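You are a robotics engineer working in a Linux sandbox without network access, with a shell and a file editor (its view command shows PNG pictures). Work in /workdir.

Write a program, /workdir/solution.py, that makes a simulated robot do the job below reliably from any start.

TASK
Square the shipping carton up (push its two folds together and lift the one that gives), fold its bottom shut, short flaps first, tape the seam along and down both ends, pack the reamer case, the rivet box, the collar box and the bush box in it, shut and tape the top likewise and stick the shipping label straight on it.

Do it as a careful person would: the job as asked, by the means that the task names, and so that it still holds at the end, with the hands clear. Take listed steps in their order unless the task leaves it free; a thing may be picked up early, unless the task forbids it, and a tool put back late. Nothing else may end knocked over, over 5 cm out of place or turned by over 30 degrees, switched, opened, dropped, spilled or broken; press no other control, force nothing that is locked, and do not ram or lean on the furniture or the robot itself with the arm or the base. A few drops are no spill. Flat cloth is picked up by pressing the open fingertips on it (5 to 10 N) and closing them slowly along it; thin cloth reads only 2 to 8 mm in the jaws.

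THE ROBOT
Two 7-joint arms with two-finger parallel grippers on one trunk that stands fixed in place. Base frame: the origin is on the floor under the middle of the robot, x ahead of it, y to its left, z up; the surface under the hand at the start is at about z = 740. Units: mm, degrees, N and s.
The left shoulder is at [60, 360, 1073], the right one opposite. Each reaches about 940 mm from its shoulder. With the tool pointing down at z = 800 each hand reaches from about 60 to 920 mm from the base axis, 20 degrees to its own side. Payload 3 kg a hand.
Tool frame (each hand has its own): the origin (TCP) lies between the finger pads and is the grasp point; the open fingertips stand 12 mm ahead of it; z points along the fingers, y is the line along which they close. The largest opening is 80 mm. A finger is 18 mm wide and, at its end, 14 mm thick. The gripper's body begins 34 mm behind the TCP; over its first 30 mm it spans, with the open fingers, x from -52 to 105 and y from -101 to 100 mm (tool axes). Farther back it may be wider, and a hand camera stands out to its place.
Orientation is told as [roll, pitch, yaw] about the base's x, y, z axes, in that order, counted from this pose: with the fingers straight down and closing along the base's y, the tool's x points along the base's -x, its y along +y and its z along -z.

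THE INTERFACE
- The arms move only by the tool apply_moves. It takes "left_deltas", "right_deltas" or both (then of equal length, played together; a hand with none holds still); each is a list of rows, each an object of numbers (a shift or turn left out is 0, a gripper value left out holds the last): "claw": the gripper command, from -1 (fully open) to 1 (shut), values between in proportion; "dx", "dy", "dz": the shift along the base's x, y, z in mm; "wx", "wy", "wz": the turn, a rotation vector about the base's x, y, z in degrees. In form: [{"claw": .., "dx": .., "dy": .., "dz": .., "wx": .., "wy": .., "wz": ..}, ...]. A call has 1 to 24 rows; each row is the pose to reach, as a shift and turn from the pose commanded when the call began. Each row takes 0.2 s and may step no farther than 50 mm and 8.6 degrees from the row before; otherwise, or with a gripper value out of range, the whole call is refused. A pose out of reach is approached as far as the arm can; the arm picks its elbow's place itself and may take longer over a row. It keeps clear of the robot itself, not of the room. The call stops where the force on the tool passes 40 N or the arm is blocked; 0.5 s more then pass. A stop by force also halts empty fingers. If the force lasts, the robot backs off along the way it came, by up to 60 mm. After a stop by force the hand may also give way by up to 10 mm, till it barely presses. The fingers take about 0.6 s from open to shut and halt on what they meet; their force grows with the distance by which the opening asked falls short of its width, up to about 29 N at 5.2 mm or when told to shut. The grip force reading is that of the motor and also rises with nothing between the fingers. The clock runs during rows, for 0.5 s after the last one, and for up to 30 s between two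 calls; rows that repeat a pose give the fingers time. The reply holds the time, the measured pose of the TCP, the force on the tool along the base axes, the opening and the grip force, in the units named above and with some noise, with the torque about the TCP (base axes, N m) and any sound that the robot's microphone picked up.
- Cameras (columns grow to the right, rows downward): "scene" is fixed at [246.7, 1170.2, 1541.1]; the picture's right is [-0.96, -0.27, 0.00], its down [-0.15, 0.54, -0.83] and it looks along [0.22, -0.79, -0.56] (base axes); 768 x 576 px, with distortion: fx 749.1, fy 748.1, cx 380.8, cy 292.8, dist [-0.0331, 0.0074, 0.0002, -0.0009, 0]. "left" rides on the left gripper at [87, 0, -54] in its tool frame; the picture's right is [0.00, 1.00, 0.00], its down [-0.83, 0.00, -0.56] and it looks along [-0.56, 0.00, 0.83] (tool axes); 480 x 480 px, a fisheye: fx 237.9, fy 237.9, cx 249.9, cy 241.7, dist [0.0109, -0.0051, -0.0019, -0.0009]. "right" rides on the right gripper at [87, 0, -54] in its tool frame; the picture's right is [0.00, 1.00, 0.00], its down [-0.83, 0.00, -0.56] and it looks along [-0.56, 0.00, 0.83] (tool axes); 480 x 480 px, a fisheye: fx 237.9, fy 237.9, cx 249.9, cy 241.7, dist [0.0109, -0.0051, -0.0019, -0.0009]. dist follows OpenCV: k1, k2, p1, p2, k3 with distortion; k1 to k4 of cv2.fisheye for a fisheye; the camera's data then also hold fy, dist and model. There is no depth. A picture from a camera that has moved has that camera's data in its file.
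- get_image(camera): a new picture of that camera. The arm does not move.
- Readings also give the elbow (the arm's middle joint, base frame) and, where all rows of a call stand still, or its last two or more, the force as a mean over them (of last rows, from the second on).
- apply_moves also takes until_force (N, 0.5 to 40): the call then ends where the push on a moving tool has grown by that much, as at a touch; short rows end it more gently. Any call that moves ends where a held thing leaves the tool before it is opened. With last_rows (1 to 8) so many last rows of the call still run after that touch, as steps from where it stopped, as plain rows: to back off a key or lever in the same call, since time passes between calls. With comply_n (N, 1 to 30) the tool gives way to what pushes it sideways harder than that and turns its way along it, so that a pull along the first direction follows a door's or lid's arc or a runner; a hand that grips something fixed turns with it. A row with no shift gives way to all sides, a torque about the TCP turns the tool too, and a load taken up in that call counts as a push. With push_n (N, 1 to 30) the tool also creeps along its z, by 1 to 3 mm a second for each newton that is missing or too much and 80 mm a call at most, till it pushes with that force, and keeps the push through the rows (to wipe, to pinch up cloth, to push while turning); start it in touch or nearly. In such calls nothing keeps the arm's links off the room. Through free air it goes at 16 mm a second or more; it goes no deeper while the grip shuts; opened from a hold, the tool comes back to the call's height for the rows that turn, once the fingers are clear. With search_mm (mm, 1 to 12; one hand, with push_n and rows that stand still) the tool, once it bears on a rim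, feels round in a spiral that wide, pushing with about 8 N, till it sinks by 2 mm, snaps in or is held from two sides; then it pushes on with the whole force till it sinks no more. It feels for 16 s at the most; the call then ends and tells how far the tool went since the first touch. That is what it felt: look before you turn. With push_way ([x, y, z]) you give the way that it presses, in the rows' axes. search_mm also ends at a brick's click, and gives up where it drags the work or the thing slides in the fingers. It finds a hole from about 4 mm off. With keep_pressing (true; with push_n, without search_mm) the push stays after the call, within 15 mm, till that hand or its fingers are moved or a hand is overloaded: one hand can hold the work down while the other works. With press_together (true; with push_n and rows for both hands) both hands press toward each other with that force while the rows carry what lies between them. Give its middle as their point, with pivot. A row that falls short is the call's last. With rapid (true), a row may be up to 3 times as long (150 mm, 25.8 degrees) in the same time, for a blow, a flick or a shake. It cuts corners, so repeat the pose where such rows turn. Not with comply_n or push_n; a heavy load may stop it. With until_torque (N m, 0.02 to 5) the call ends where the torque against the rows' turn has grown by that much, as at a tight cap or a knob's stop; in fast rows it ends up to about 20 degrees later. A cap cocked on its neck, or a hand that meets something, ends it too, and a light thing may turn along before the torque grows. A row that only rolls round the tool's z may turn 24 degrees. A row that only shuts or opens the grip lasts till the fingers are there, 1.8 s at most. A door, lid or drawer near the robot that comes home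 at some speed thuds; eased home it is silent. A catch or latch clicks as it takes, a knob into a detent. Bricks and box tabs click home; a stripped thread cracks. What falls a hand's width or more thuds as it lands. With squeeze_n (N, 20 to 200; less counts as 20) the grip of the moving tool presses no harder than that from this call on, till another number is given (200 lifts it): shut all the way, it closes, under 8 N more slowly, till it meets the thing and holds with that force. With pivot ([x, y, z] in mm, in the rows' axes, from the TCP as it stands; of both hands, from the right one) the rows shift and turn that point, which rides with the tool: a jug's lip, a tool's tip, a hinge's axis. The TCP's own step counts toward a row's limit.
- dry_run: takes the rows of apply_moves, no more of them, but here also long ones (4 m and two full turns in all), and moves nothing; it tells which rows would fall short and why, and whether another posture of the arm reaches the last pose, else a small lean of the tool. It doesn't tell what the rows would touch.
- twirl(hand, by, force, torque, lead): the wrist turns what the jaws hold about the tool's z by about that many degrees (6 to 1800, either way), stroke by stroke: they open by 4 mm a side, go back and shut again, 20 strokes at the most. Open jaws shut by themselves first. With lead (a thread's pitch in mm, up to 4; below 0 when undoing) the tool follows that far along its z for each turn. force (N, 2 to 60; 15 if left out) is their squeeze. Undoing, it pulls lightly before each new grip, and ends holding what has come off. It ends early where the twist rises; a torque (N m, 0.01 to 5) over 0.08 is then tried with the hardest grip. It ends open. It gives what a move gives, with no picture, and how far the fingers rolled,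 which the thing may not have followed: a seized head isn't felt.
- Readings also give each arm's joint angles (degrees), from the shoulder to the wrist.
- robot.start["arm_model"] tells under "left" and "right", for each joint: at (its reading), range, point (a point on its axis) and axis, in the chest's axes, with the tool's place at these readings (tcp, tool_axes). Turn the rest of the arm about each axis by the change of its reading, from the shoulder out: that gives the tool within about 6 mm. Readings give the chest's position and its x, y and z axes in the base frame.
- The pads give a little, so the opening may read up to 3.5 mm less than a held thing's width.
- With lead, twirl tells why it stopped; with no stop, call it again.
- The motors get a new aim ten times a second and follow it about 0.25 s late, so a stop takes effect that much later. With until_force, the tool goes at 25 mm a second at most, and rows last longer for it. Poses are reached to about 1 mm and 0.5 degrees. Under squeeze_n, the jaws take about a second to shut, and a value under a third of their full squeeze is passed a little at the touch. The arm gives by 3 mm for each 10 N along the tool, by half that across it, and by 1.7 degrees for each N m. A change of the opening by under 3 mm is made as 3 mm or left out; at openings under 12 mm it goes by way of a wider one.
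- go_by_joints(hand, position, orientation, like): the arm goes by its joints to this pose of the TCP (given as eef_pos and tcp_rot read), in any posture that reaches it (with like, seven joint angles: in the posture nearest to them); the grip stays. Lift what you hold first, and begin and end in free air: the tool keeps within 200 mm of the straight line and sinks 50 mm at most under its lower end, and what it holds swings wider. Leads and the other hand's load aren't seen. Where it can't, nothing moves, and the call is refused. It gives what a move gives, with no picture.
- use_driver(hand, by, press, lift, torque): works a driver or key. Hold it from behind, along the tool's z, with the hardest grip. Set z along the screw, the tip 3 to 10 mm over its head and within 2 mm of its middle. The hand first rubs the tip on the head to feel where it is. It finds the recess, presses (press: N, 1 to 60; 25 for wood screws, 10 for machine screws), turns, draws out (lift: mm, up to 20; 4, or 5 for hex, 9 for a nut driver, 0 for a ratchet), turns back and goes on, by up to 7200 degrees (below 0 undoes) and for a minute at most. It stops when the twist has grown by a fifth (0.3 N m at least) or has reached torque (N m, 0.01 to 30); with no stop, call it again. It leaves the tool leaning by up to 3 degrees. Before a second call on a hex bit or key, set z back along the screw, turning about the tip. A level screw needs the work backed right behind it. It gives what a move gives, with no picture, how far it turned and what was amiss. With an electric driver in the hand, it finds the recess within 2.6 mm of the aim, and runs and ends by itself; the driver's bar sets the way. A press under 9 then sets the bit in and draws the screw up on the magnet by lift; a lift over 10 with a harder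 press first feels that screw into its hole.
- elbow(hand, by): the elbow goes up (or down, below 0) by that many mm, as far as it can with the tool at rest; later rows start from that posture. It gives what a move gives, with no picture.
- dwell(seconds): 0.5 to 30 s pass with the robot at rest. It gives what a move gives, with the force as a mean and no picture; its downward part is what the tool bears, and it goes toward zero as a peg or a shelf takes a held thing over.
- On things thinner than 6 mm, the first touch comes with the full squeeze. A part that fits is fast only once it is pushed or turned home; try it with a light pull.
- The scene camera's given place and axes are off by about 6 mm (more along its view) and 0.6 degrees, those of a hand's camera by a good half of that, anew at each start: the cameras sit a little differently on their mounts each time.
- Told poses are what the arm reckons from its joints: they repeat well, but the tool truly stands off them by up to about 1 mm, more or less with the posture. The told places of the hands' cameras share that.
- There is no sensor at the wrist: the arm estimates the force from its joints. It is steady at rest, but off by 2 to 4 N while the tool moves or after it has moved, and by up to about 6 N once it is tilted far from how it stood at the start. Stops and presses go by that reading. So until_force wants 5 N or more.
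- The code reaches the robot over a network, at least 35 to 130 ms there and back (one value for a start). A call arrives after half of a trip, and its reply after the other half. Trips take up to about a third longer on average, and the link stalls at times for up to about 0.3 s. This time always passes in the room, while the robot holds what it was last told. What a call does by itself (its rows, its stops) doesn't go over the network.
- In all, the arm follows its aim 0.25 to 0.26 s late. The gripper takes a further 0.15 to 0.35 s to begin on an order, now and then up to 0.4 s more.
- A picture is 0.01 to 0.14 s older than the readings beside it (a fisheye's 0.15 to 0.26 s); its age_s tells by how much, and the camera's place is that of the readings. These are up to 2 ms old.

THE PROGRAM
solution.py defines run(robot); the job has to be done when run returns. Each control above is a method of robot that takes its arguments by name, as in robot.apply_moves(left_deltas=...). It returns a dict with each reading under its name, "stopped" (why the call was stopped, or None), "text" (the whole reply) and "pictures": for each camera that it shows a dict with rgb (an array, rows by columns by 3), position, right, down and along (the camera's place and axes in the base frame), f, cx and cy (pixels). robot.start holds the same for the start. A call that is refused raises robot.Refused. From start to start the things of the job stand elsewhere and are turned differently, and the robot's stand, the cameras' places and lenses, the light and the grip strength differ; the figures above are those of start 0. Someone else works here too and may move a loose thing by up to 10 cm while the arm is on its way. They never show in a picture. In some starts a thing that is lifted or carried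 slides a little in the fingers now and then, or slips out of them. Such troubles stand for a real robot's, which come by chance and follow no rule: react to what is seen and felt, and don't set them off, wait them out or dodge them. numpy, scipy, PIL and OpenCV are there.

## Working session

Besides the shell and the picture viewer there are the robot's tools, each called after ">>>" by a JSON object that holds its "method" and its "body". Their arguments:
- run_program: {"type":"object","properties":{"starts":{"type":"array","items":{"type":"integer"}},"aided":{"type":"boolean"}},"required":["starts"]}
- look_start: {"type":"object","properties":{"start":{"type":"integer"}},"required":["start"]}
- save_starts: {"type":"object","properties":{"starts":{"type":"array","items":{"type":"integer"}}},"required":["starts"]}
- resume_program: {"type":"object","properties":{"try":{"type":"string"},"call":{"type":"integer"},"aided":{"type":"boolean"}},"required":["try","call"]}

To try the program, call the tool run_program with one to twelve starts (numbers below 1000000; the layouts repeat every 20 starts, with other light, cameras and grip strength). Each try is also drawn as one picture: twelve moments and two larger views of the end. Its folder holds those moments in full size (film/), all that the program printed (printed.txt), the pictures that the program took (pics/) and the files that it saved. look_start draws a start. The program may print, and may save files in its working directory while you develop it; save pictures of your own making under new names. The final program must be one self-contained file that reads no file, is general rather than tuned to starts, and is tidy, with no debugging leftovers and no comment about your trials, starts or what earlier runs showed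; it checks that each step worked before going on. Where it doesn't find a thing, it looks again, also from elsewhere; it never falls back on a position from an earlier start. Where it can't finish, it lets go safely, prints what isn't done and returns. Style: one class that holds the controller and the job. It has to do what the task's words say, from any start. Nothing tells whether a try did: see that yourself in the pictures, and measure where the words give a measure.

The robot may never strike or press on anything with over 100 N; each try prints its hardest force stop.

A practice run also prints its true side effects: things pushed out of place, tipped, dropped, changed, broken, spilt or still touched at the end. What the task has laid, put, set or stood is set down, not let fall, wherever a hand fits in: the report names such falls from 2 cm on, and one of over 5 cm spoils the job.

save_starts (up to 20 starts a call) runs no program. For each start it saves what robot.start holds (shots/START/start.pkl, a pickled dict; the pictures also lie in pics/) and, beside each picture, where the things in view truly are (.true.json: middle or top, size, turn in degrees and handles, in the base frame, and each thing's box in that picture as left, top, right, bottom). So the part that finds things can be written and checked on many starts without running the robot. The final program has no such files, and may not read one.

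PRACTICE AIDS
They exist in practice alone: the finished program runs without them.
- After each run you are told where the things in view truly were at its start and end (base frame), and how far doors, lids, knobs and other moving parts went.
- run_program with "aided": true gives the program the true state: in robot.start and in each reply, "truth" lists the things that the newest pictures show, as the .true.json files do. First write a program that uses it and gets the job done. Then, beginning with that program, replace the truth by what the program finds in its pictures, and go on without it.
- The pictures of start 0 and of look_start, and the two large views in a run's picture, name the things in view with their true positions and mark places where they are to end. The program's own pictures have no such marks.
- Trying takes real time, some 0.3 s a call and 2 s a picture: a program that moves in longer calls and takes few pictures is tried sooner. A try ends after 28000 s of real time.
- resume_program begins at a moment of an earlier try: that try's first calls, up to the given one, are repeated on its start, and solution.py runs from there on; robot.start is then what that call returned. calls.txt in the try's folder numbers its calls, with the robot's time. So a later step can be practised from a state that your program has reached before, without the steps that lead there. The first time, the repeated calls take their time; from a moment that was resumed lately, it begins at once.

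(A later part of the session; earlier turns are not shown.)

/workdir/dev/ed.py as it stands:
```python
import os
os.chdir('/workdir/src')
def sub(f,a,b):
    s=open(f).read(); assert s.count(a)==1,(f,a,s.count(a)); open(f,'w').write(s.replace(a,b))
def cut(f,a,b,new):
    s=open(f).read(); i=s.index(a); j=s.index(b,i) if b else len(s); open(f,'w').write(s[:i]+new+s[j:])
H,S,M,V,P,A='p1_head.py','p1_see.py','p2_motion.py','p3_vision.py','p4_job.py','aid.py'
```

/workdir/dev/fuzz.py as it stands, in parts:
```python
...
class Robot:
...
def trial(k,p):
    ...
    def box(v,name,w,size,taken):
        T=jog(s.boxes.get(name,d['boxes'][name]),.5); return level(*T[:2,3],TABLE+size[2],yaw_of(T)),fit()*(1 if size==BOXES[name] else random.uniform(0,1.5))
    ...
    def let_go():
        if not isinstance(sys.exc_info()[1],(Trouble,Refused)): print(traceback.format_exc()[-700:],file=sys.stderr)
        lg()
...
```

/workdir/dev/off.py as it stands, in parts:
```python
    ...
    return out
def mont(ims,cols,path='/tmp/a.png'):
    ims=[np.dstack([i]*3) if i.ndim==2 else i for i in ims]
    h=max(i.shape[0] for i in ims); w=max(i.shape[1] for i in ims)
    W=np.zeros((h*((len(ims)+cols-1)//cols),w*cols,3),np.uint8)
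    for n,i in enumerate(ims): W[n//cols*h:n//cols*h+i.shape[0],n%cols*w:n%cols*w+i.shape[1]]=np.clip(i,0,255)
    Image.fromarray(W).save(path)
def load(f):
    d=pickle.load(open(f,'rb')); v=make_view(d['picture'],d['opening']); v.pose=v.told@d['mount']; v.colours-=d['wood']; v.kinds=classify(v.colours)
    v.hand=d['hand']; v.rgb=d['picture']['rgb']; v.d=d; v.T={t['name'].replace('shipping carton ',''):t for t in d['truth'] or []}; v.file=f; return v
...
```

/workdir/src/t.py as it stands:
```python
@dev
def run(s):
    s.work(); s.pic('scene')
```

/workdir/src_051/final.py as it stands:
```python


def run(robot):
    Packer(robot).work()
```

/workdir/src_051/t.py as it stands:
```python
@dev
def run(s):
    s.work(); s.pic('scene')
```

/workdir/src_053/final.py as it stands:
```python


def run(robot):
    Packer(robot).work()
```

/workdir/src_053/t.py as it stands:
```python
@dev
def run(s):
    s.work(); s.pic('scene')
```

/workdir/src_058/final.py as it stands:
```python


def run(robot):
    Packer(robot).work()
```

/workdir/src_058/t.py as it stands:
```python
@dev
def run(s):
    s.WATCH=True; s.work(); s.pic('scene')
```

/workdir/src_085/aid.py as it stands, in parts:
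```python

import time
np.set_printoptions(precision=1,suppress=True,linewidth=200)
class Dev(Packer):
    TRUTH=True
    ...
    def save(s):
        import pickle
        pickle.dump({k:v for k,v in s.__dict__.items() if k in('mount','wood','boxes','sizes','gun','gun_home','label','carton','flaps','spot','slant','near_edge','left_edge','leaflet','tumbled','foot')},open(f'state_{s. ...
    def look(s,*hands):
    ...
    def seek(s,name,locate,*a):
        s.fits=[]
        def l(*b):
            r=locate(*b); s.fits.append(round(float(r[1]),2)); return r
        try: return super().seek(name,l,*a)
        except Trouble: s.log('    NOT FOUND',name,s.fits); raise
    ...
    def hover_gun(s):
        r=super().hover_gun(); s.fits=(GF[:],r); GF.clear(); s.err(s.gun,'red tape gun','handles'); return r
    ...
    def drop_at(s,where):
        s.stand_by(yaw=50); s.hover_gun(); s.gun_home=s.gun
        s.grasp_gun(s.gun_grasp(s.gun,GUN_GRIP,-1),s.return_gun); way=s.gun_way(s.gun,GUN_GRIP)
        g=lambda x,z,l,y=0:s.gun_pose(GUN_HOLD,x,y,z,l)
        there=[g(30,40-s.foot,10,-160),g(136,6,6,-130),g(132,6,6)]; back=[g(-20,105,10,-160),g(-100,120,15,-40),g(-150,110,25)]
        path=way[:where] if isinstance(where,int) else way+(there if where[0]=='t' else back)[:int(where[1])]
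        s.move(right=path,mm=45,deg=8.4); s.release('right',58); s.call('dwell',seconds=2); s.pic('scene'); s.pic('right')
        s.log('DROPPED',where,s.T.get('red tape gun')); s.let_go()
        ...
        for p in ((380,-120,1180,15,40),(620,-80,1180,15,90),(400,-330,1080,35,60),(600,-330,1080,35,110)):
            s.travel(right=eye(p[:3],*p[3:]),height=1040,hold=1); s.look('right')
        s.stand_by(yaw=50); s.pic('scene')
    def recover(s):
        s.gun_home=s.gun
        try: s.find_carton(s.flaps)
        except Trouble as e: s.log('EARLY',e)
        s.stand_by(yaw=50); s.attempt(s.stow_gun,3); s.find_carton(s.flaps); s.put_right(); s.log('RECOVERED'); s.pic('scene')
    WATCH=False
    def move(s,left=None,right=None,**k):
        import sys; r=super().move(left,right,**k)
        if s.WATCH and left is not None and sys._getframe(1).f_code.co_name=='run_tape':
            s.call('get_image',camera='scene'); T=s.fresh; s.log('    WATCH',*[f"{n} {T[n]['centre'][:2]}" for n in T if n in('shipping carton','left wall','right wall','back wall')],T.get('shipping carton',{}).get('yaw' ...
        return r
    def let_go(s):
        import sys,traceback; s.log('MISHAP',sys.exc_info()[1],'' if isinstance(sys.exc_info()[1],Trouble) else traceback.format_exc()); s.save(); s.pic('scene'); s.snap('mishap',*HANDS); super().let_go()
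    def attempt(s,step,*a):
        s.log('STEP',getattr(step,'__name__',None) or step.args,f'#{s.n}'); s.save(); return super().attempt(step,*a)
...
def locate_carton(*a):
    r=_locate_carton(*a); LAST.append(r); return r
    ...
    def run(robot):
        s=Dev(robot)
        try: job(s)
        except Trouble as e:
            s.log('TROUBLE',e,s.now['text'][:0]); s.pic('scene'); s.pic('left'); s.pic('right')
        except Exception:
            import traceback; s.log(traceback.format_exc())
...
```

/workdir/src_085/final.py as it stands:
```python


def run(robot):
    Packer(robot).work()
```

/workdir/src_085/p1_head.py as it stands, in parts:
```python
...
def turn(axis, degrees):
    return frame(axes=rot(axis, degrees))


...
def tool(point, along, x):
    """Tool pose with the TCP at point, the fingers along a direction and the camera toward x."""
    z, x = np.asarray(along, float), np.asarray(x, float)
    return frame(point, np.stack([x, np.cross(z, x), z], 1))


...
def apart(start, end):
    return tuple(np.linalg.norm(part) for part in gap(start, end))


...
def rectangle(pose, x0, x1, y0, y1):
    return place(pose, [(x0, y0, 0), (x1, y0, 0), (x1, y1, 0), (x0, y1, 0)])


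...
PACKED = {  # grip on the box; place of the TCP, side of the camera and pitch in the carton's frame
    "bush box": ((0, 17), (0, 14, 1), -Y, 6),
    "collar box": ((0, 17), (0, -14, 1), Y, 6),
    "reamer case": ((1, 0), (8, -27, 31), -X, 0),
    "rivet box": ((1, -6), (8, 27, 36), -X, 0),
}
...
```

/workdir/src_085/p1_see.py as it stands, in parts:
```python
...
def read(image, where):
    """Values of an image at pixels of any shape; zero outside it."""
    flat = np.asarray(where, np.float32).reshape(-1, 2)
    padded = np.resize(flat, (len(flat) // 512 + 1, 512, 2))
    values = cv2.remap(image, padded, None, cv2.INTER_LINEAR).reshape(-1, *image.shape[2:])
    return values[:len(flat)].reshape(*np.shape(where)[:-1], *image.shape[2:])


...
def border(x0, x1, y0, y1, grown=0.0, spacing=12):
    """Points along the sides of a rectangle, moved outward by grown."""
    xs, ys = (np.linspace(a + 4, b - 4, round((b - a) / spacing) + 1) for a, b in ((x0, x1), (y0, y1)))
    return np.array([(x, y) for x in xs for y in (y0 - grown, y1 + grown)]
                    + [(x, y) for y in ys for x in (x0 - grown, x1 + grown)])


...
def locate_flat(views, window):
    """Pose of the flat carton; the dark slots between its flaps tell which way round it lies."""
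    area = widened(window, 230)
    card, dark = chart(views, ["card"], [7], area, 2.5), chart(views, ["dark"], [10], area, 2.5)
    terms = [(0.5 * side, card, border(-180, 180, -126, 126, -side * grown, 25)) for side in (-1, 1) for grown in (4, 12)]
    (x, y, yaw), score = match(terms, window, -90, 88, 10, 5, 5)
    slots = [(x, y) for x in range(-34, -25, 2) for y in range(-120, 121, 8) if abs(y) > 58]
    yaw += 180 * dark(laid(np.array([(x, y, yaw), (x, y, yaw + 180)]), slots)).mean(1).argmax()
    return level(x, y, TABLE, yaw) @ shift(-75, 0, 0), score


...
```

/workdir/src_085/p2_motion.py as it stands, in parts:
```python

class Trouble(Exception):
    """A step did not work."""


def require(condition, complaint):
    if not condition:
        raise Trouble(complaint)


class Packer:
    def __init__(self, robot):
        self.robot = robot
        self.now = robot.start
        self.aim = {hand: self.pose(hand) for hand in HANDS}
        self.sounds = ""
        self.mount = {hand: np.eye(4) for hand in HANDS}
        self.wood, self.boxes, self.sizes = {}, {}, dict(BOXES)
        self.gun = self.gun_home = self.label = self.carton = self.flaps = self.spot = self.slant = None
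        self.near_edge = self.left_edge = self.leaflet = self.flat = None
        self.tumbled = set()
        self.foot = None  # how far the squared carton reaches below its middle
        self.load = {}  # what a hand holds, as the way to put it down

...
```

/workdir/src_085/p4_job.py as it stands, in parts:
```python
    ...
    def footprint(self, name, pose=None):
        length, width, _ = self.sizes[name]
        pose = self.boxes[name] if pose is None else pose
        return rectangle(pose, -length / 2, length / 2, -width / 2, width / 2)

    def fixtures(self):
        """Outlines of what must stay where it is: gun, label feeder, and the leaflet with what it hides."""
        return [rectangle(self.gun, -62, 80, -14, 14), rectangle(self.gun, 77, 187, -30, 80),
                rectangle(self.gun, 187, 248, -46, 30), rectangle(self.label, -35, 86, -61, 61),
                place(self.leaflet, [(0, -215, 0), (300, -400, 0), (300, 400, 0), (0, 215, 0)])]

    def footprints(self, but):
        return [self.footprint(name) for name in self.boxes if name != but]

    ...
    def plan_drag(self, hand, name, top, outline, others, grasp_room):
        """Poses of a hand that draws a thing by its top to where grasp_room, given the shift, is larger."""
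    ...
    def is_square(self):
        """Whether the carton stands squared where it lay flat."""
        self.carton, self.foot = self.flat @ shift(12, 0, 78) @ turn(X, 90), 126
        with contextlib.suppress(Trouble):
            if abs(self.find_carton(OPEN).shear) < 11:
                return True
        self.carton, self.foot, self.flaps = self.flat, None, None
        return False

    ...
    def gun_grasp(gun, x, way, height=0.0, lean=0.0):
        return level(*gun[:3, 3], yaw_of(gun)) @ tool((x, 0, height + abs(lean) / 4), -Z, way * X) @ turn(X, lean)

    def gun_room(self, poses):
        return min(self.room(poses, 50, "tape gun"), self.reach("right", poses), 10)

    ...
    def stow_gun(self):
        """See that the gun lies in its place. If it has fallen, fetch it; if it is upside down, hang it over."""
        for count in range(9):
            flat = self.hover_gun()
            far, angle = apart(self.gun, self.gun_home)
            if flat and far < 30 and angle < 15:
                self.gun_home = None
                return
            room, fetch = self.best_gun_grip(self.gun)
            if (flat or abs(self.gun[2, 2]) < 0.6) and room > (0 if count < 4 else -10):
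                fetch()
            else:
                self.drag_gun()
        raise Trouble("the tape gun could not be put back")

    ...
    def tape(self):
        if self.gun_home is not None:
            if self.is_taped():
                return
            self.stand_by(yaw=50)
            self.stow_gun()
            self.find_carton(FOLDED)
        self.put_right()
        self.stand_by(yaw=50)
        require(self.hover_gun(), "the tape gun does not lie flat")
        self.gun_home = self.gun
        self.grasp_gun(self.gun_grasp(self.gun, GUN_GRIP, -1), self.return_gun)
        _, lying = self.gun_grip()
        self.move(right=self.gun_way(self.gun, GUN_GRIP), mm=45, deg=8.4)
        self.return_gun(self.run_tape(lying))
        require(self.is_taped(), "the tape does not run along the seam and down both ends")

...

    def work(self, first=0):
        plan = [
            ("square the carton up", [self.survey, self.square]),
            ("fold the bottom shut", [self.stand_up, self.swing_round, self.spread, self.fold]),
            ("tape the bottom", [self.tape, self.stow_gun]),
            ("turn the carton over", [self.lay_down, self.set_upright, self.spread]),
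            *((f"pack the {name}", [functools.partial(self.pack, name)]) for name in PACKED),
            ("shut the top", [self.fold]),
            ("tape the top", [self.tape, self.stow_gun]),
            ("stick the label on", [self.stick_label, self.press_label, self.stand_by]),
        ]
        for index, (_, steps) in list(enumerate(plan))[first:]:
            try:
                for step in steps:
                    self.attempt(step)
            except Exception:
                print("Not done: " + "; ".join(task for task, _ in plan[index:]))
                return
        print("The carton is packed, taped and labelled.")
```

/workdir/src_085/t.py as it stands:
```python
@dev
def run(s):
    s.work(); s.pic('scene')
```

View /workdir/runs/085_start107/film.png

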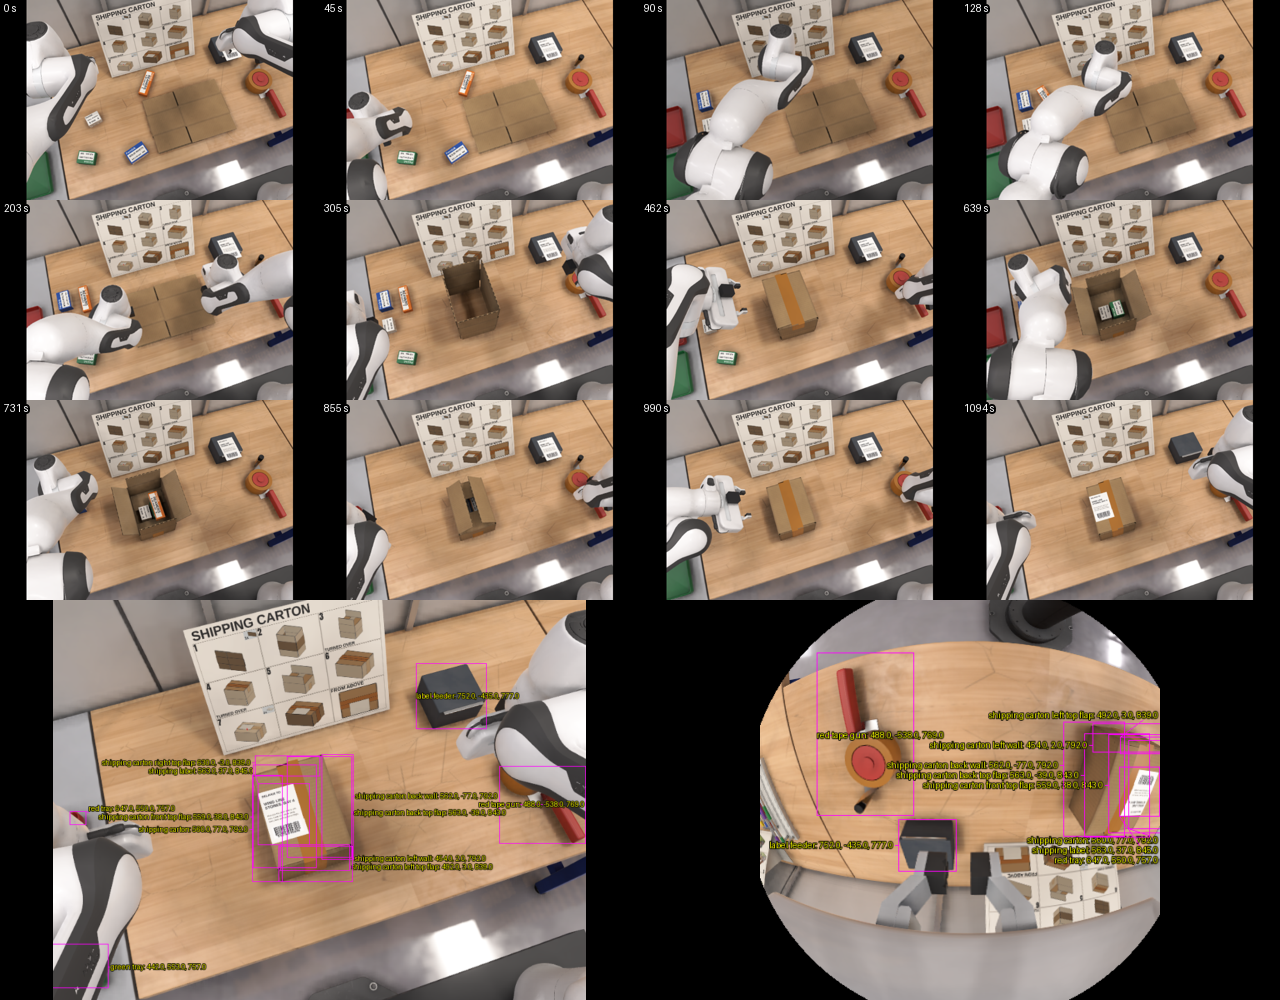

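```bash
cd /workdir; cat > dev/ends.py <<'E'
import sys,glob,cv2,numpy as np
T=[]
for d in sorted(glob.glob(f'/workdir/runs/{sys.argv[1]}_*')):
    f=sorted(glob.glob(d+'/film/*.png'))[-1]; im=cv2.imread(f)
    h,w=im.shape[:2]; c=cv2.resize(im[180:440,230:490],None,fx=1.5,fy=1.5,interpolation=cv2.INTER_CUBIC); cv2.putText(c,d.split('start')[1],(5,25),0,.8,(0,0,255),2); T.append(c)
while len(T)%4: T.append(T[0]*0)
cv2.imwrite('/tmp/a.png',np.vstack([np.hstack(T[i:i+4]) for i in range(0,len(T),4)]))
E
python3 dev/ends.py 085; ./ctx 085_start52 8 3 170; ./ctx 085_start115 5 2 170
```

```text
#201 t=435.0 park R [420 -540 1100] [0 0 0] F[0 -2 0] o60 
#202 t=438.4 hover L [348 4 870] [10 0 -84] F[1 -1 2] o76 
 SEEN bush box [351.6 -13.3 774. ] 4.4 fit [0.66] err [-0.4 -0.3] -0.6 tilt 0
#204 t=439.9 park R [420 -540 1100] [0 0 0] F[0 -2 0] o60 
#205 t=444.2 hover L [351 -13 858] [0 0 4] F[1 -1 1] o61 
 SEEN bush box [351.1 -13.3 774. ] 4.6 fit [0.88] err [-0.9 -0.3] -0.4 tilt 0
#207 t=446.8 pick L [351 -13 796] [0 0 4] F[1 -2 1] o61 
#208 t=448.2 pick L [351 -14 786] [0 0 4] F[-1 0 3] o61 stopped in row 4 (left hand): the force on the tool changed by as much as was asked; the commanded pose now lies o
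MISHAP the fingers missed the bush box 
#218 t=459.2 go_by_joints L [480 341 1060] [0 0 -50] F[0 -1 0] o80 
#220 t=462.4 go_by_joints R [480 -340 1060] [0 0 50] F[2 -1 -1] o80 
#221 t=465.9 find_carton L [680 123 993] [0 -18 -135] F[2 0 1] o80 R [430 -127 994] [0 -18 45] F[0 -1 -1] o80 
 SEEN bush box [637.1 144.5 774. ] -88.7 fit nb moved 84 err [84.1 -8.5] 86.3 tilt 0
#16 t=35.7 pick L [355 186 796] [0 0 -11] F[-1 0 -2] o71 
#17 t=37.7 pick L [355 186 770] [0 0 -12] F[-1 0 0] o71 
#18 t=39.5 pick L [355 186 770] [0 0 -12] F[-1 1 0] o55g30 
#19 t=40.8 pick L [355 185 815] [0 0 -11] F[0 0 1] o45 stopped in row 3 (left hand): the held thing left the tool; the commanded pose is now the measured one
MISHAP stopped in row 3 (left hand): the held thing left the tool 
#29 t=50.7 go_by_joints L [480 382 1060] [0 0 -50] F[1 -1 1] o20 
#31 t=54.0 go_by_joints R [480 -298 1060] [0 0 50] F[-2 0 0] o80 
--
 SEEN collar box [431.1 402. 776. ] -67.0 fit nb moved 2 err [0.1 3. ] -1.0 tilt 0
 SEEN reamer case [723.2 458.3 764. ] 0.0 fit nb moved 2 err [0.2 3.3] 0.0 tilt 0
#234 t=492.4 pick L [573 387 796] [0 0 -90] F[0 0 0] o76 
#235 t=493.9 pick L [573 386 777] [0 0 -90] F[-1 0 0] o76 
#236 t=496.1 pick L [573 386 777] [0 0 -89] F[0 -1 -1] o0g24 
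MISHAP the fingers did not close on the bush box 
#246 t=506.5 go_by_joints L [480 382 1060] [0 0 -50] F[0 -1 1] o20 
#248 t=510.2 go_by_joints R [480 -299 1060] [0 0 50] F[-1 0 0] o80 
--
 SEEN collar box [431.1 400.8 776. ] -66.6 fit nb moved 1 err [0.1 1.8] -0.6 tilt 0
#258 t=528.3 pick L [519 302 796] [0 0 -90] F[-1 -1 0] o76 
#259 t=529.9 pick L [519 302 777] [0 0 -90] F[0 1 -1] o76 
#260 t=531.8 pick L [519 302 777] [0 0 -90] F[-1 0 0] o60g31 
#261 t=533.3 pick L [520 302 822] [0 0 -90] F[0 -1 0] o49 stopped in row 3 (left hand): the held thing left the tool; the commanded pose is now the measured one
MISHAP stopped in row 3 (left hand): the held thing left the tool 
#271 t=543.2 go_by_joints L [480 381 1060] [0 0 -50] F[0 -2 1] o20 
#273 t=546.2 go_by_joints R [480 -299 1060] [0 0 50] F[2 0 0] o80 
```

View /tmp/a.png

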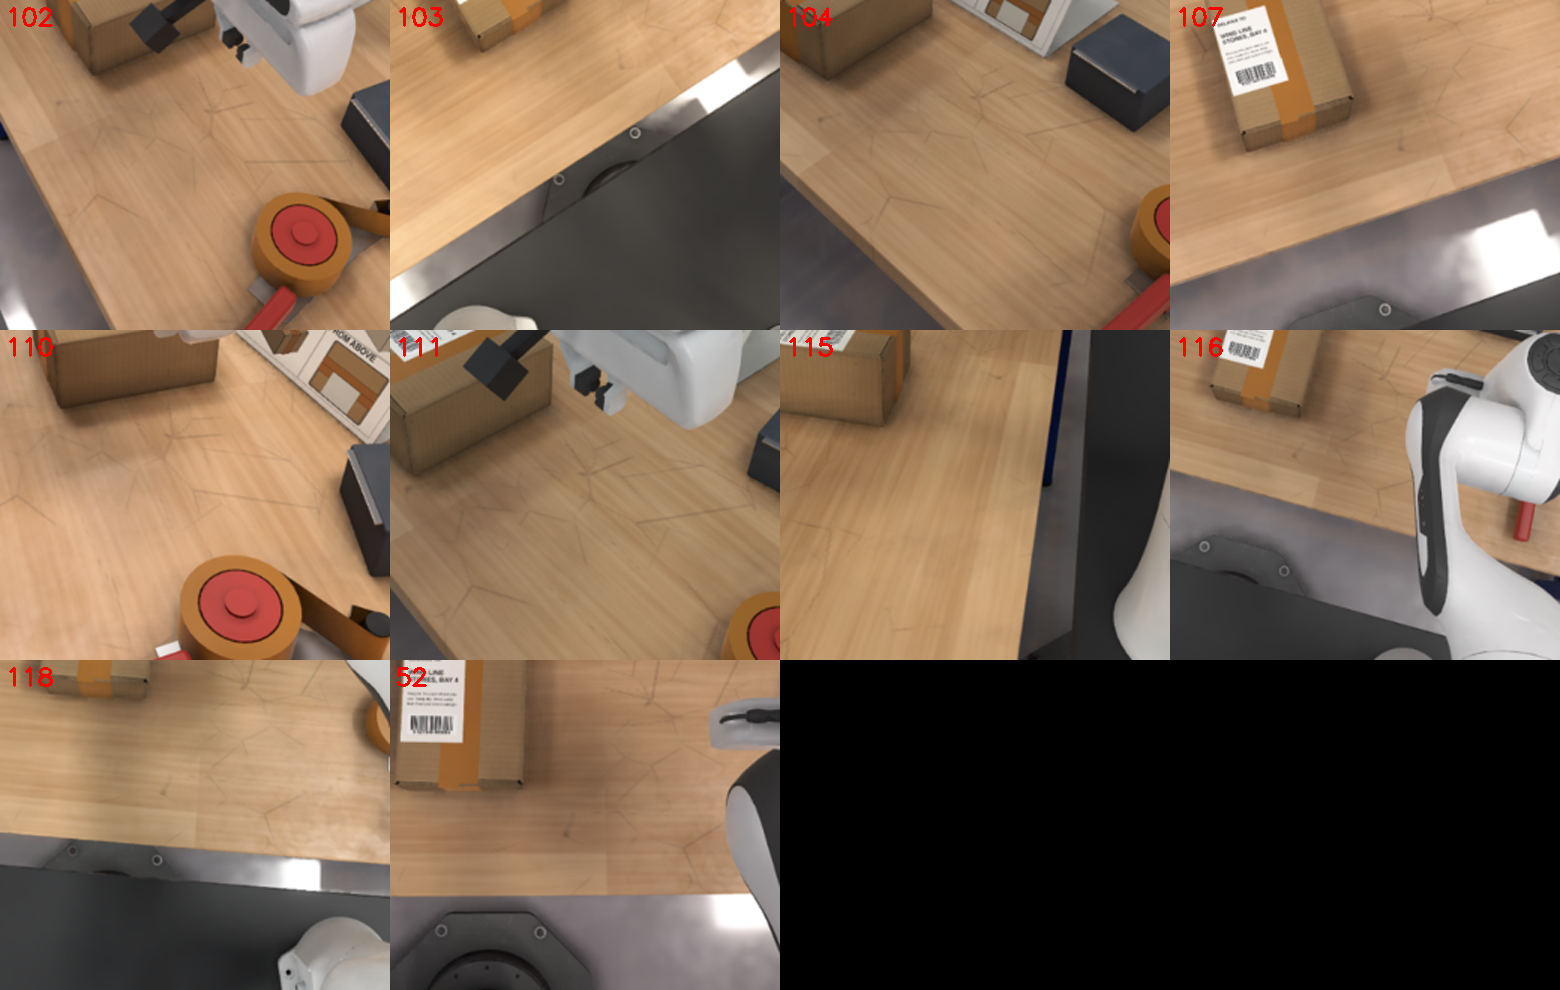

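```bash
cd /workdir; ls runs/085_start107/pics | head -8; ls runs/085_start107/pics | tail -5; cat runs/085_start107/pics/000_scene.json | head -50; head -5 runs/085_start107/calls.txt
```

```text
000_left.json
000_left.png
000_right.json
000_right.png
000_scene.json
000_scene.png
002_left.json
002_left.png
563_right.png
584_left.json
584_left.png
586_scene.json
586_scene.png
{"position": [211.3, 78.6, 1762.1], "right": [-0.308, -0.9514, 0.0], "down": [-0.8878, 0.2874, -0.3593], "along": [0.3419, -0.1107, -0.9332], "f": 699.0, "cx": 380.8, "cy": 292.8, "fy": 698.2, "dist": [-0.0331, 0.0074, 0.0002, -0.0009, 0], "model": "radial", "age_s": 0.055}1 2.8 s apply_moves
2 2.9 s get_image
3 3.0 s get_image
4 6.0 s apply_moves
5 6.1 s get_image
```

```bash
cd /workdir; cat > dev/ends.py <<'E'
import sys,glob,cv2,json,numpy as np
T=[]
for d in sorted(glob.glob(f'/workdir/runs/{sys.argv[1]}_*')):
    f=sorted(glob.glob(d+'/film/*.png'))[-1]; im=cv2.imread(f); c=json.load(open(d+'/pics/000_scene.json'))
    p=np.array([535,45,800])-c['position']; z=p@c['along']; u=c['cx']+c['f']*(p@c['right'])/z; v=c['cy']+c['f']*(p@c['down'])/z; k=390/(c['f']*460/z)
    c=cv2.warpAffine(im,np.float32([[k,0,195-k*u],[0,k,195-k*v]]),(390,390),flags=cv2.INTER_CUBIC); cv2.putText(c,d.split('start')[1],(5,25),0,.8,(0,0,255),2); T.append(c)
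while len(T)%4: T.append(T[0]*0)
cv2.imwrite('/tmp/a.png',np.vstack([np.hstack(T[i:i+4]) for i in range(0,len(T),4)]))
E
python3 dev/ends.py 085; ./lg 085_start52 200 | grep -A8 "^#208"; ./lg 085_start52 200 | grep -A14 "^#221"
```

```text
#208 t=448.2 pick L [351 -14 786] [0 0 4] F[-1 0 3] o61 stopped in row 4 (left hand): the force on the tool changed by as much as was asked; the commanded pose now lies on the row's line, as far along
MISHAP the fingers missed the bush box 
#209 PIC scene Bb=90.0 Bt=-48.3 Bw=92.5 carton [557.0, 76.0, 792.0] yaw -2.0 tilt 90 fbf=90.2 ftf=-48.4 lbf=89.9 ltf=0.2 lw=87.5 rbf=89.9
#212 t=449.5 let_go L [351 -14 786] [0 0 4] F[-1 0 2] o61 R [420 -540 1100] [0 0 0] F[0 -2 -1] o60 
#213 t=451.0 let_go L [351 -14 786] [0 0 5] F[0 0 1] o80 
#214 t=452.4 let_go L [351 -13 836] [0 0 5] F[0 0 0] o80 
#215 t=453.9 let_go R [420 -540 1100] [0 0 0] F[0 -1 -1] o80 
#216 t=454.7 let_go R [420 -540 1100] [0 0 0] F[0 -1 -1] o80 
#217 t=458.1 let_go L [480 341 1060] [0 0 -50] F[0 -2 0] o80 
#221 t=465.9 find_carton L [680 123 993] [0 -18 -135] F[2 0 1] o80 R [430 -127 994] [0 -18 45] F[0 -1 -1] o80 
 CARTON [555.8 -2.2] yaw -1.4 moved 0 flaps [-52 -50 0 2] shear -1 fit 0.45; err [-1.7 -1.2] Bt=-48 ftf=-48 lbf=90 ltf=0 lw=88 rbf=90 rtf=0
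#224 t=470.8 park R [420 -540 1100] [0 0 0] F[0 -1 -1] o80 
#225 t=472.1 park R [420 -540 1100] [0 0 0] F[0 -1 -1] o80 
#226 t=473.5 park R [420 -540 1100] [0 0 0] F[0 -1 -1] o80 
#227 t=479.0 hover L [351 -13 858] [0 0 4] F[0 0 1] o61 
 SEEN bush box [389.6 -81.8 774. ] 5.4 fit [0.49] err [-0.4 -1.8] 0.4 tilt 0
#229 t=481.8 hover L [381 -83 858] [0 0 6] F[2 0 1] o61 
 SEEN bush box [389.3 -80.9 774. ] 5.4 fit [0.79] err [-0.7 -0.9] 0.4 tilt 0
#231 t=484.2 pick L [381 -82 796] [0 0 6] F[2 -1 1] o61 
#232 t=486.2 pick L [381 -81 768] [0 0 6] F[1 -1 2] o61 
#233 t=487.9 pick L [381 -81 768] [0 0 6] F[1 -1 2] o45g21 
#234 t=489.1 pick L [381 -82 813] [0 0 5] F[1 0 -3] o45g22 
#235 t=494.0 set_down L [684 266 784] [0 0 0] F[1 -1 -2] o45g22 
#236 t=495.9 set_down L [684 265 768] [0 0 0] F[1 -1 -1] o45g22 stopped in row 6 (left hand): the force on the tool changed by as much as was asked; the commanded pose now lies on the row's line, as f
```

View /tmp/a.png

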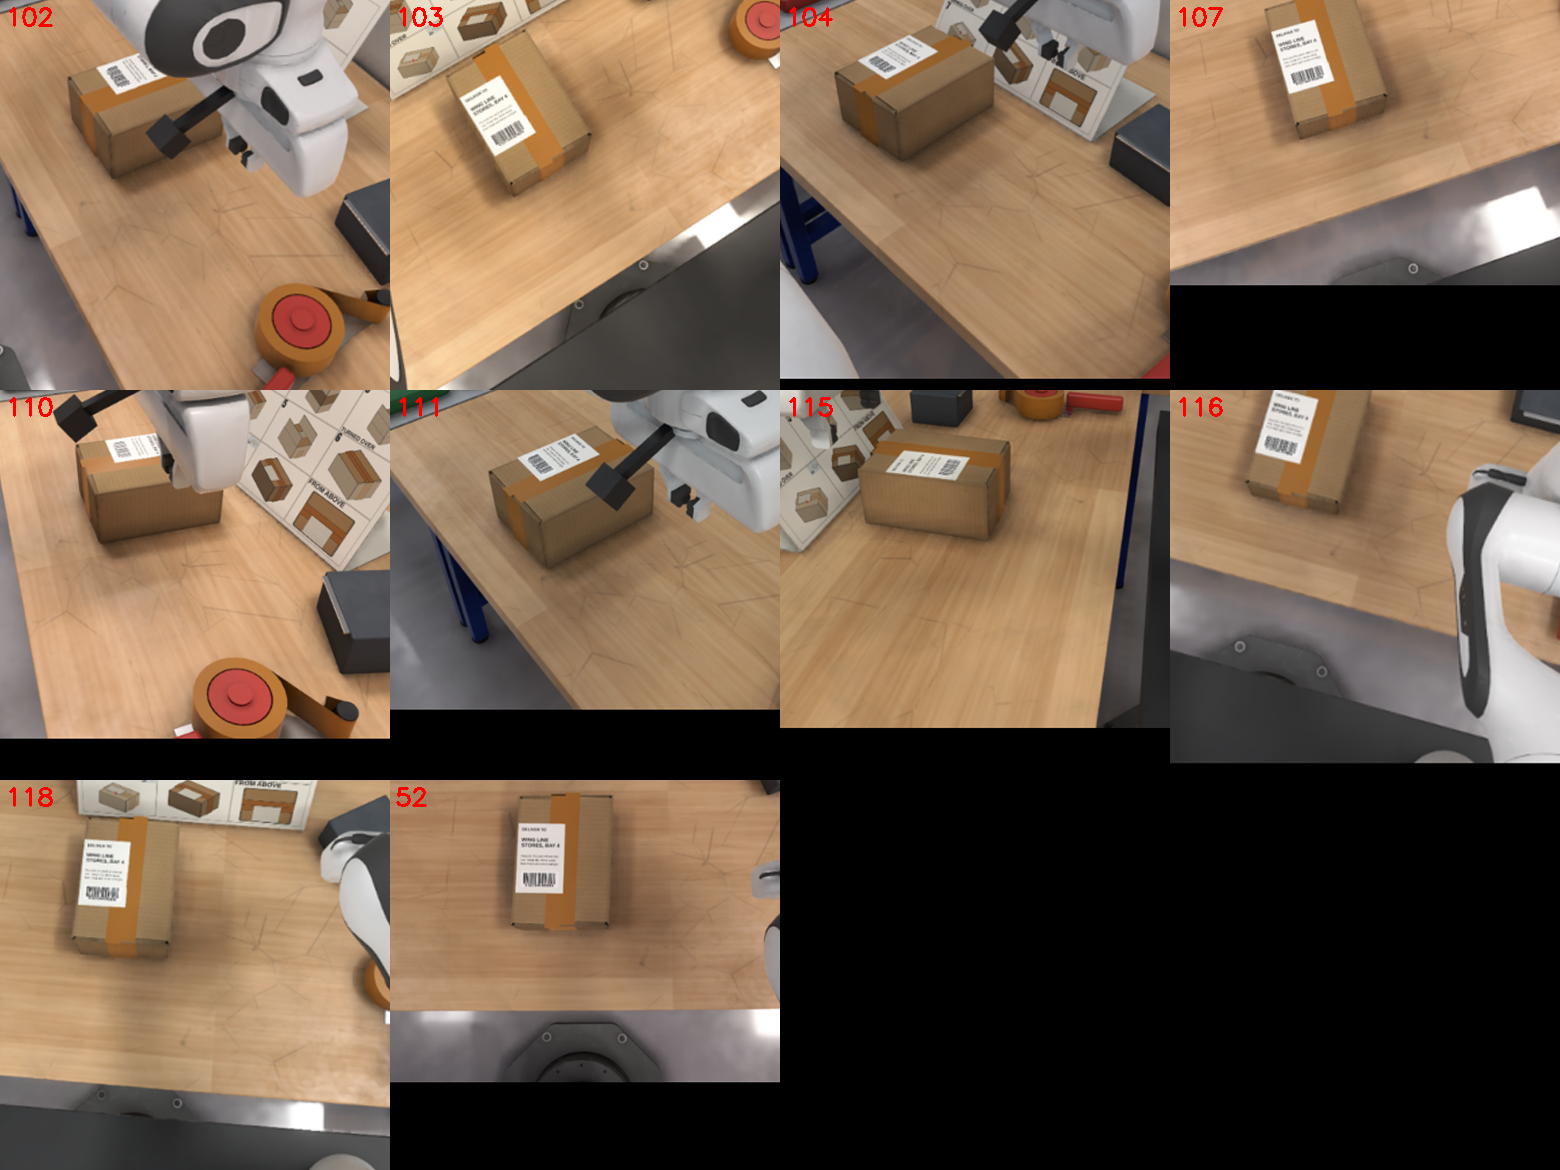

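```bash
cd /workdir; python3 - <<'E'
import cv2,glob,json,numpy as np
T=[]
for r in ('085_start118','085_start110','085_start104','085_start103'):
    d='runs/'+r; im=cv2.imread(sorted(glob.glob(d+'/film/*.png'))[-1]); T.append(im)
cv2.imwrite('/tmp/a.png',np.vstack([np.hstack(T[:2]),np.hstack(T[2:])]))
E
```

```text
(no output)
```

View /tmp/a.png

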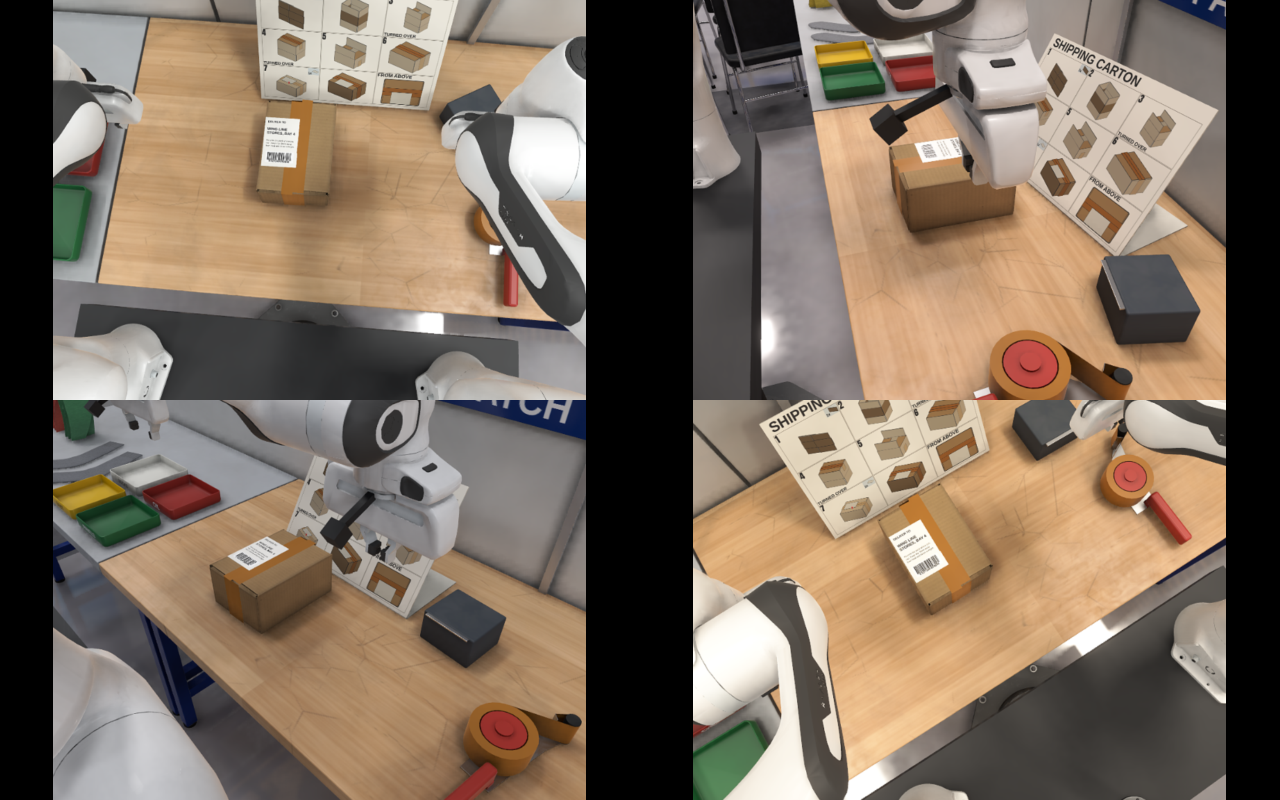

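```bash
cd /workdir; for d in runs/0[4-8]*; do [ -f $d/log.txt ] && grep -H "^#.*held thing left" $d/log.txt | sed 's/M\[[^]]*\]//g; s/Q\[[^]]*\]//g; s/F\[[^]]*\]//g; s/  */ /g; s/\[ /[/g; s/: the held.*//; s/runs.//; s/.log.txt:/ /; s/stopped in//'; done | awk '{k=$1; sub(/^[0-9]*_/,"",k); key=k" "$4" "$6$7$8; if(!(key in s)){s[key]=1; print}}' | cut -c1-150
```

```text
040_start8 #31 t=55.5 set_down L [366 294 830] [0 0 -67] o0  row 7 (left hand)
041_start16 #112 t=554.0 return_gun R [497 -291 1064] [48 67 -34] o0  row 4 (right hand)
048_start37 #139 t=308.3 feel_roller R [449 -212 1036] [51 61 -22] o0  row 12 (right hand)
051_start33 #31 t=57.5 pick L [535 205 804] [0 0 18] o16  row 3 (left hand)
051_start33 #351 t=749.6 pick L [477 363 824] [0 0 -55] o24  row 3 (left hand)
051_start33 #574 t=1201.2 lay_gun R [371 -382 806] [0 0 10] o0  row 9 (right hand)
051_start34 #207 t=447.0 run_tape R [197 72 977] [90 24 -2] o0  row 4 (right hand)
051_start38 #32 t=59.1 set_down L [603 249 830] [0 0 -61] o0  row 6 (left hand)
051_start38 #53 t=87.0 pick L [583 215 816] [0 0 -75] o45  row 3 (left hand)
052_start23 #158 t=367.2 return_gun R [370 -441 789] [0 0 0] o0  row 21 (right hand)
052_start34 #287 t=600.6 tape R [378 -455 844] [5 4 10] o0  row 5 (right hand)
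053_start34 #299 t=630.4 pick L [551 313 824] [0 0 -96] o44  row 3 (left hand)
058_start23 #130 t=300.4 tape R [516 -108 955] [90 80 -2] o0g26  row 21 (right hand)
060_start23 #200 t=425.6 shift_gun R [454 -348 869] [0 0 92] o0g27  row 5 (right hand)
072_start46 #249 t=548.2 pick L [418 368 812] [0 0 -90] o0g17  row 3 (left hand)
072_start50 #271 t=612.3 tape R [466 -391 838] [13 13 -9] o0g28  row 7 (right hand)
072_start68 #40 t=66.1 pick L [508 269 813] [0 0 -49] o35  row 3 (left hand)
072_start68 #192 t=385.3 tape R [535 -47 955] [91 80 8] o0g28  row 19 (right hand)
075_start47 #196 t=444.7 pick L [584 245 824] [0 0 14] o19  row 3 (left hand)
078_start42 #226 t=497.6 pack L [739 412 959] [0 0 -90] o0g33  row 4 (left hand)
078_start42 #286 t=606.7 pack L [602 158 958] [0 0 -2] o0  row 8 (left hand)
078_start49 #201 t=436.0 pick L [398 231 806] [-4 0 14] o0g21  row 2 (left hand)
078_start52 #243 t=500.8 pick L [353 0 805] [4 0 -84] o30  row 2 (left hand)
085_start107 #43 t=84.0 pick L [703 -22 803] [0 0 -34] o30  row 3 (left hand)
085_start107 #66 t=119.8 set_down L [709 265 776] [0 0 0] o0g25  row 11 (left hand)
085_start107 #323 t=682.0 pack L [679 248 988] [0 0 0] o0g24  row 7 (left hand)
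085_start107 #351 t=731.1 pick L [703 299 824] [0 0 0] o30  row 3 (left hand)
085_start107 #413 t=856.9 tape R [474 -537 838] [6 5 -4] o0g24  row 5 (right hand)
085_start111 #119 t=272.2 tape R [555 -280 950] [49 66 -28] o0g18  row 16 (right hand)
085_start115 #19 t=40.8 pick L [355 185 815] [0 0 -11] o45  row 3 (left hand)
085_start115 #261 t=533.3 pick L [520 302 822] [0 0 -90] o49  row 3 (left hand)
085_start118 #20 t=43.5 set_down L [538 338 830] [0 0 -42] o3  row 8 (left hand)
```

```bash
cd /workdir/dev; python3 - <<'E'
from ed import *
import re
sub(M,'''class Trouble(Exception):
    """A step did not work."""


''','')
sub(M,'''class Packer:
''','''class Packer:
    """The controller of both arms and the job that it does. A step that fails raises RuntimeError."""

''')
for f in (M,V,P):
    s=open(f).read(); s=s.replace('raise Trouble(','raise RuntimeError(').replace('suppress(Trouble','suppress(RuntimeError'); open(f,'w').write(s)
sub(A,"import time\n","import time\nTrouble=RuntimeError\n")
sub(M,"        self.tumbled = set()\n","        self.gun_out = False  # taken from its place and not yet seen back there\n        self.tumbled = set()  # what has been let go of and may lie in any way\n")
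sub(P,"                self.gun_home = None\n","                self.gun_out = False\n")
sub(P,"        if self.gun_home is not None:\n            if self.is_taped","        if self.gun_out:\n            if self.is_taped")
sub(P,"        self.gun_home = self.gun\n","""        if self.gun_home is None or apart(self.gun, self.gun_home)[0] > 35:
            self.gun_home = self.gun
        self.gun_out = True
""")
cut(P,"    def work(self, first=0):",None,'''    def plan(self):
        return [
            ("square the carton up", [self.survey, self.square]),
            ("fold the bottom shut", [self.stand_up, self.swing_round, self.spread, self.fold]),
            ("tape the bottom", [self.tape, self.stow_gun]),
            ("turn the carton over", [self.lay_down, self.set_upright, self.spread]),
            *((f"pack the {name}", [functools.partial(self.pack, name)]) for name in PACKED),
            ("shut the top", [self.fold]),
            ("tape the top", [self.tape, self.stow_gun]),
            ("stick the label on", [self.stick_label, self.press_label, self.stand_by]),
        ]

    def work(self):
        plan = self.plan()
        for index, (_, steps) in enumerate(plan):
            try:
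                for step in steps:
                    self.attempt(step)
            except Exception:
                print("Not done: " + "; ".join(task for task, _ in plan[index:]))
                return
        print("The carton is packed, taped and labelled.")
''')
sub(A,"    WATCH=False\n","    first=0\n    def plan(s): return super().plan()[s.first:]\n    def work(s,first=0): s.first=first; super().work()\n    WATCH=False\n")
sub(A,"'gun','gun_home',","'gun','gun_home','gun_out',")
sub(A,"s.hover_gun(); s.gun_home=s.gun\n","s.hover_gun(); s.gun_home=s.gun; s.gun_out=True\n")
sub('/workdir/dev/fuzz.py',"(Trouble,Refused)","(RuntimeError,Refused)")
E
cd ../src; grep -n "Trouble" p*.py; cat p[1-4]*.py final.py > /tmp/f.py; awk 'length>120{print FILENAME":"FNR": "length}' p*.py; python3 - <<'E'
import ast,re
src=open('/tmp/f.py').read(); t=ast.parse(src)
names=[n.id for n in ast.walk(t) if isinstance(n,ast.Name) and isinstance(n.ctx,ast.Load)]+[n.attr for n in ast.walk(t) if isinstance(n,ast.Attribute) and isinstance(n.ctx,ast.Load)]
for n in ast.walk(t):
    if isinstance(n,ast.FunctionDef):
        if n.name not in names: print('unused fn',n.name)
        loc=[m.id for m in ast.walk(n) if isinstance(m,ast.Name) and isinstance(m.ctx,ast.Load)]
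        for a in n.args.args:
            if a.arg not in loc and a.arg!='self': print('unused arg',n.name,a.arg)
        for m in ast.walk(n):
            if isinstance(m,ast.Name) and isinstance(m.ctx,ast.Store) and m.id not in loc and m.id!='_': print('unused local',n.name,m.id)
    if isinstance(n,ast.Attribute) and isinstance(n.ctx,ast.Store) and n.attr not in names: print('unused attr',n.attr)
for n in t.body:
    if isinstance(n,ast.Assign):
        for m in ast.walk(n.targets[0]):
            if isinstance(m,ast.Name) and m.id not in names: print('unused const',m.id)
# defaults never overridden
calls={}
for n in ast.walk(t):
    if isinstance(n,ast.Call):
        k=n.func.id if isinstance(n.func,ast.Name) else n.func.attr if isinstance(n.func,ast.Attribute) else None
        calls.setdefault(k,[]).append(n)
for n in ast.walk(t):
    if isinstance(n,ast.FunctionDef) and n.args.defaults:
        A=[a.arg for a in n.args.args if a.arg!='self']
        for a in A[-len(n.args.defaults):]:
            i=A.index(a)
            if not any(len(c.args)>i or any(k.arg in(a,None) for k in c.keywords) or any(isinstance(x,ast.Starred) for x in c.args) for c in calls.get(n.name,[])): print('default only',n.name,a)
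E
```

```text
p4_job.py:913:                print(f"Trouble: {trouble}")
p1_see.py:312: 122
p1_see.py:422: 122
p3_vision.py:70: 122
p3_vision.py:96: 122
p4_job.py:124: 121
p4_job.py:220: 125
p4_job.py:497: 121
p4_job.py:618: 124
unused fn run
unused fn __init__
default only covered step
default only square overbend
default only attempt tries
```

```bash
cd /workdir/dev; python3 - <<'E'
from ed import *
sub(S,"""    terms = [(0.5 * side, card, border(-180, 180, -126, 126, -side * grown, 25)) for side in (-1, 1) for grown in (4, 12)]
""","""    terms = [(0.5 * side, card, border(-180, 180, -126, 126, -side * grown, 25))
             for side in (-1, 1) for grown in (4, 12)]
""") if 0 else None
import subprocess
print(subprocess.run("awk 'length>120{print FILENAME\":\"FNR\": \"$0}' p*.py",shell=True,capture_output=True,text=True).stdout)
E
```

```text
p1_see.py:312:     terms = [(0.5 * side, card, border(-180, 180, -126, 126, -side * grown, 25)) for side in (-1, 1) for grown in (4, 12)]
p1_see.py:422:         (x, y, yaw), fit = search(score(blur, spacing=8 * blur), (0, 0, 0), (far, far, turned), (step, step, step / 2), 3)
p3_vision.py:70:         self.boxes[name], self.sizes[name] = self.seek(name, functools.partial(self.sight_box, name), good, views, window)
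p3_vision.py:96:                 pose, angles, shear, fit = max((pose, angles, shear, fit), locate_carton(views, guess, -self.foot, flaps),
p4_job.py:124:             upright = box @ turn(Z, 90 * (1 - across)) @ tool((way * offset, 0, 12 - depth + abs(lean) / 4), -Z, way * X)
p4_job.py:220:         step, poses = self.plan_drag("left", name, box[:3, 3], self.footprint(name), self.footprints(name) + self.fixtures(),
p4_job.py:497:             above = max((self.gun_grasp(before, *grip, height) for height in (190, 270) for grip in ((88, -1), (40, 1))),
p4_job.py:618:         others = [self.fixtures()[3], rectangle(self.leaflet, 10, 200, -215, 215), rectangle(self.carton, -80, 80, -50, 50)]
```

```bash
cd /workdir/dev; python3 - <<'E'
from ed import *
sub(S,"""-side * grown, 25)) for side in (-1, 1) for grown in (4, 12)]""","""-side * grown, 25))
             for side in (-1, 1) for grown in (4, 12)]""")
sub(S,"""(0, 0, 0), (far, far, turned), (step, step, step / 2), 3)""","""(0, 0, 0), (far, far, turned),
                                  (step, step, step / 2), 3)""")
sub(V,"""        self.boxes[name], self.sizes[name] = self.seek(name, functools.partial(self.sight_box, name), good, views, window)""",
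"""        sight = functools.partial(self.sight_box, name)
        self.boxes[name], self.sizes[name] = self.seek(name, sight, good, views, window)""")
sub(V,"""                pose, angles, shear, fit = max((pose, angles, shear, fit), locate_carton(views, guess, -self.foot, flaps),
                                               key=lambda found: found[3])
""","""                other = locate_carton(views, guess, -self.foot, flaps)
                pose, angles, shear, fit = other if other[3] > fit else (pose, angles, shear, fit)
""")
sub(P,"""            upright = box @ turn(Z, 90 * (1 - across)) @ tool((way * offset, 0, 12 - depth + abs(lean) / 4), -Z, way * X)
""","""            point = way * offset, 0, 12 - depth + abs(lean) / 4
            upright = box @ turn(Z, 90 * (1 - across)) @ tool(point, -Z, way * X)
""")
sub(P,"""        step, poses = self.plan_drag("left", name, box[:3, 3], self.footprint(name), self.footprints(name) + self.fixtures(),
""","""        others = self.footprints(name) + self.fixtures()
        step, poses = self.plan_drag("left", name, box[:3, 3], self.footprint(name), others,
""")
sub(P,"""            above = max((self.gun_grasp(before, *grip, height) for height in (190, 270) for grip in ((88, -1), (40, 1))),
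                        key=lambda pose: self.gun_room([pose]))
""","""            poses = [self.gun_grasp(before, *grip, height) for height in (190, 270) for grip in ((88, -1), (40, 1))]
            above = max(poses, key=lambda pose: self.gun_room([pose]))
""")
sub(P,"""rectangle(self.leaflet, 10, 200, -215, 215), rectangle(self.carton, -80, 80, -50, 50)]""","""rectangle(self.leaflet, 10, 200, -215, 215),
                  rectangle(self.carton, -80, 80, -50, 50)]""")
E
python3 fuzz.py 8 2>&1 | grep -v "^not run" | tail; cd ../src; ./mk t.py
```

```text
371 ['The carton is packed, taped and labelled.']
done 7 of 8 []
```

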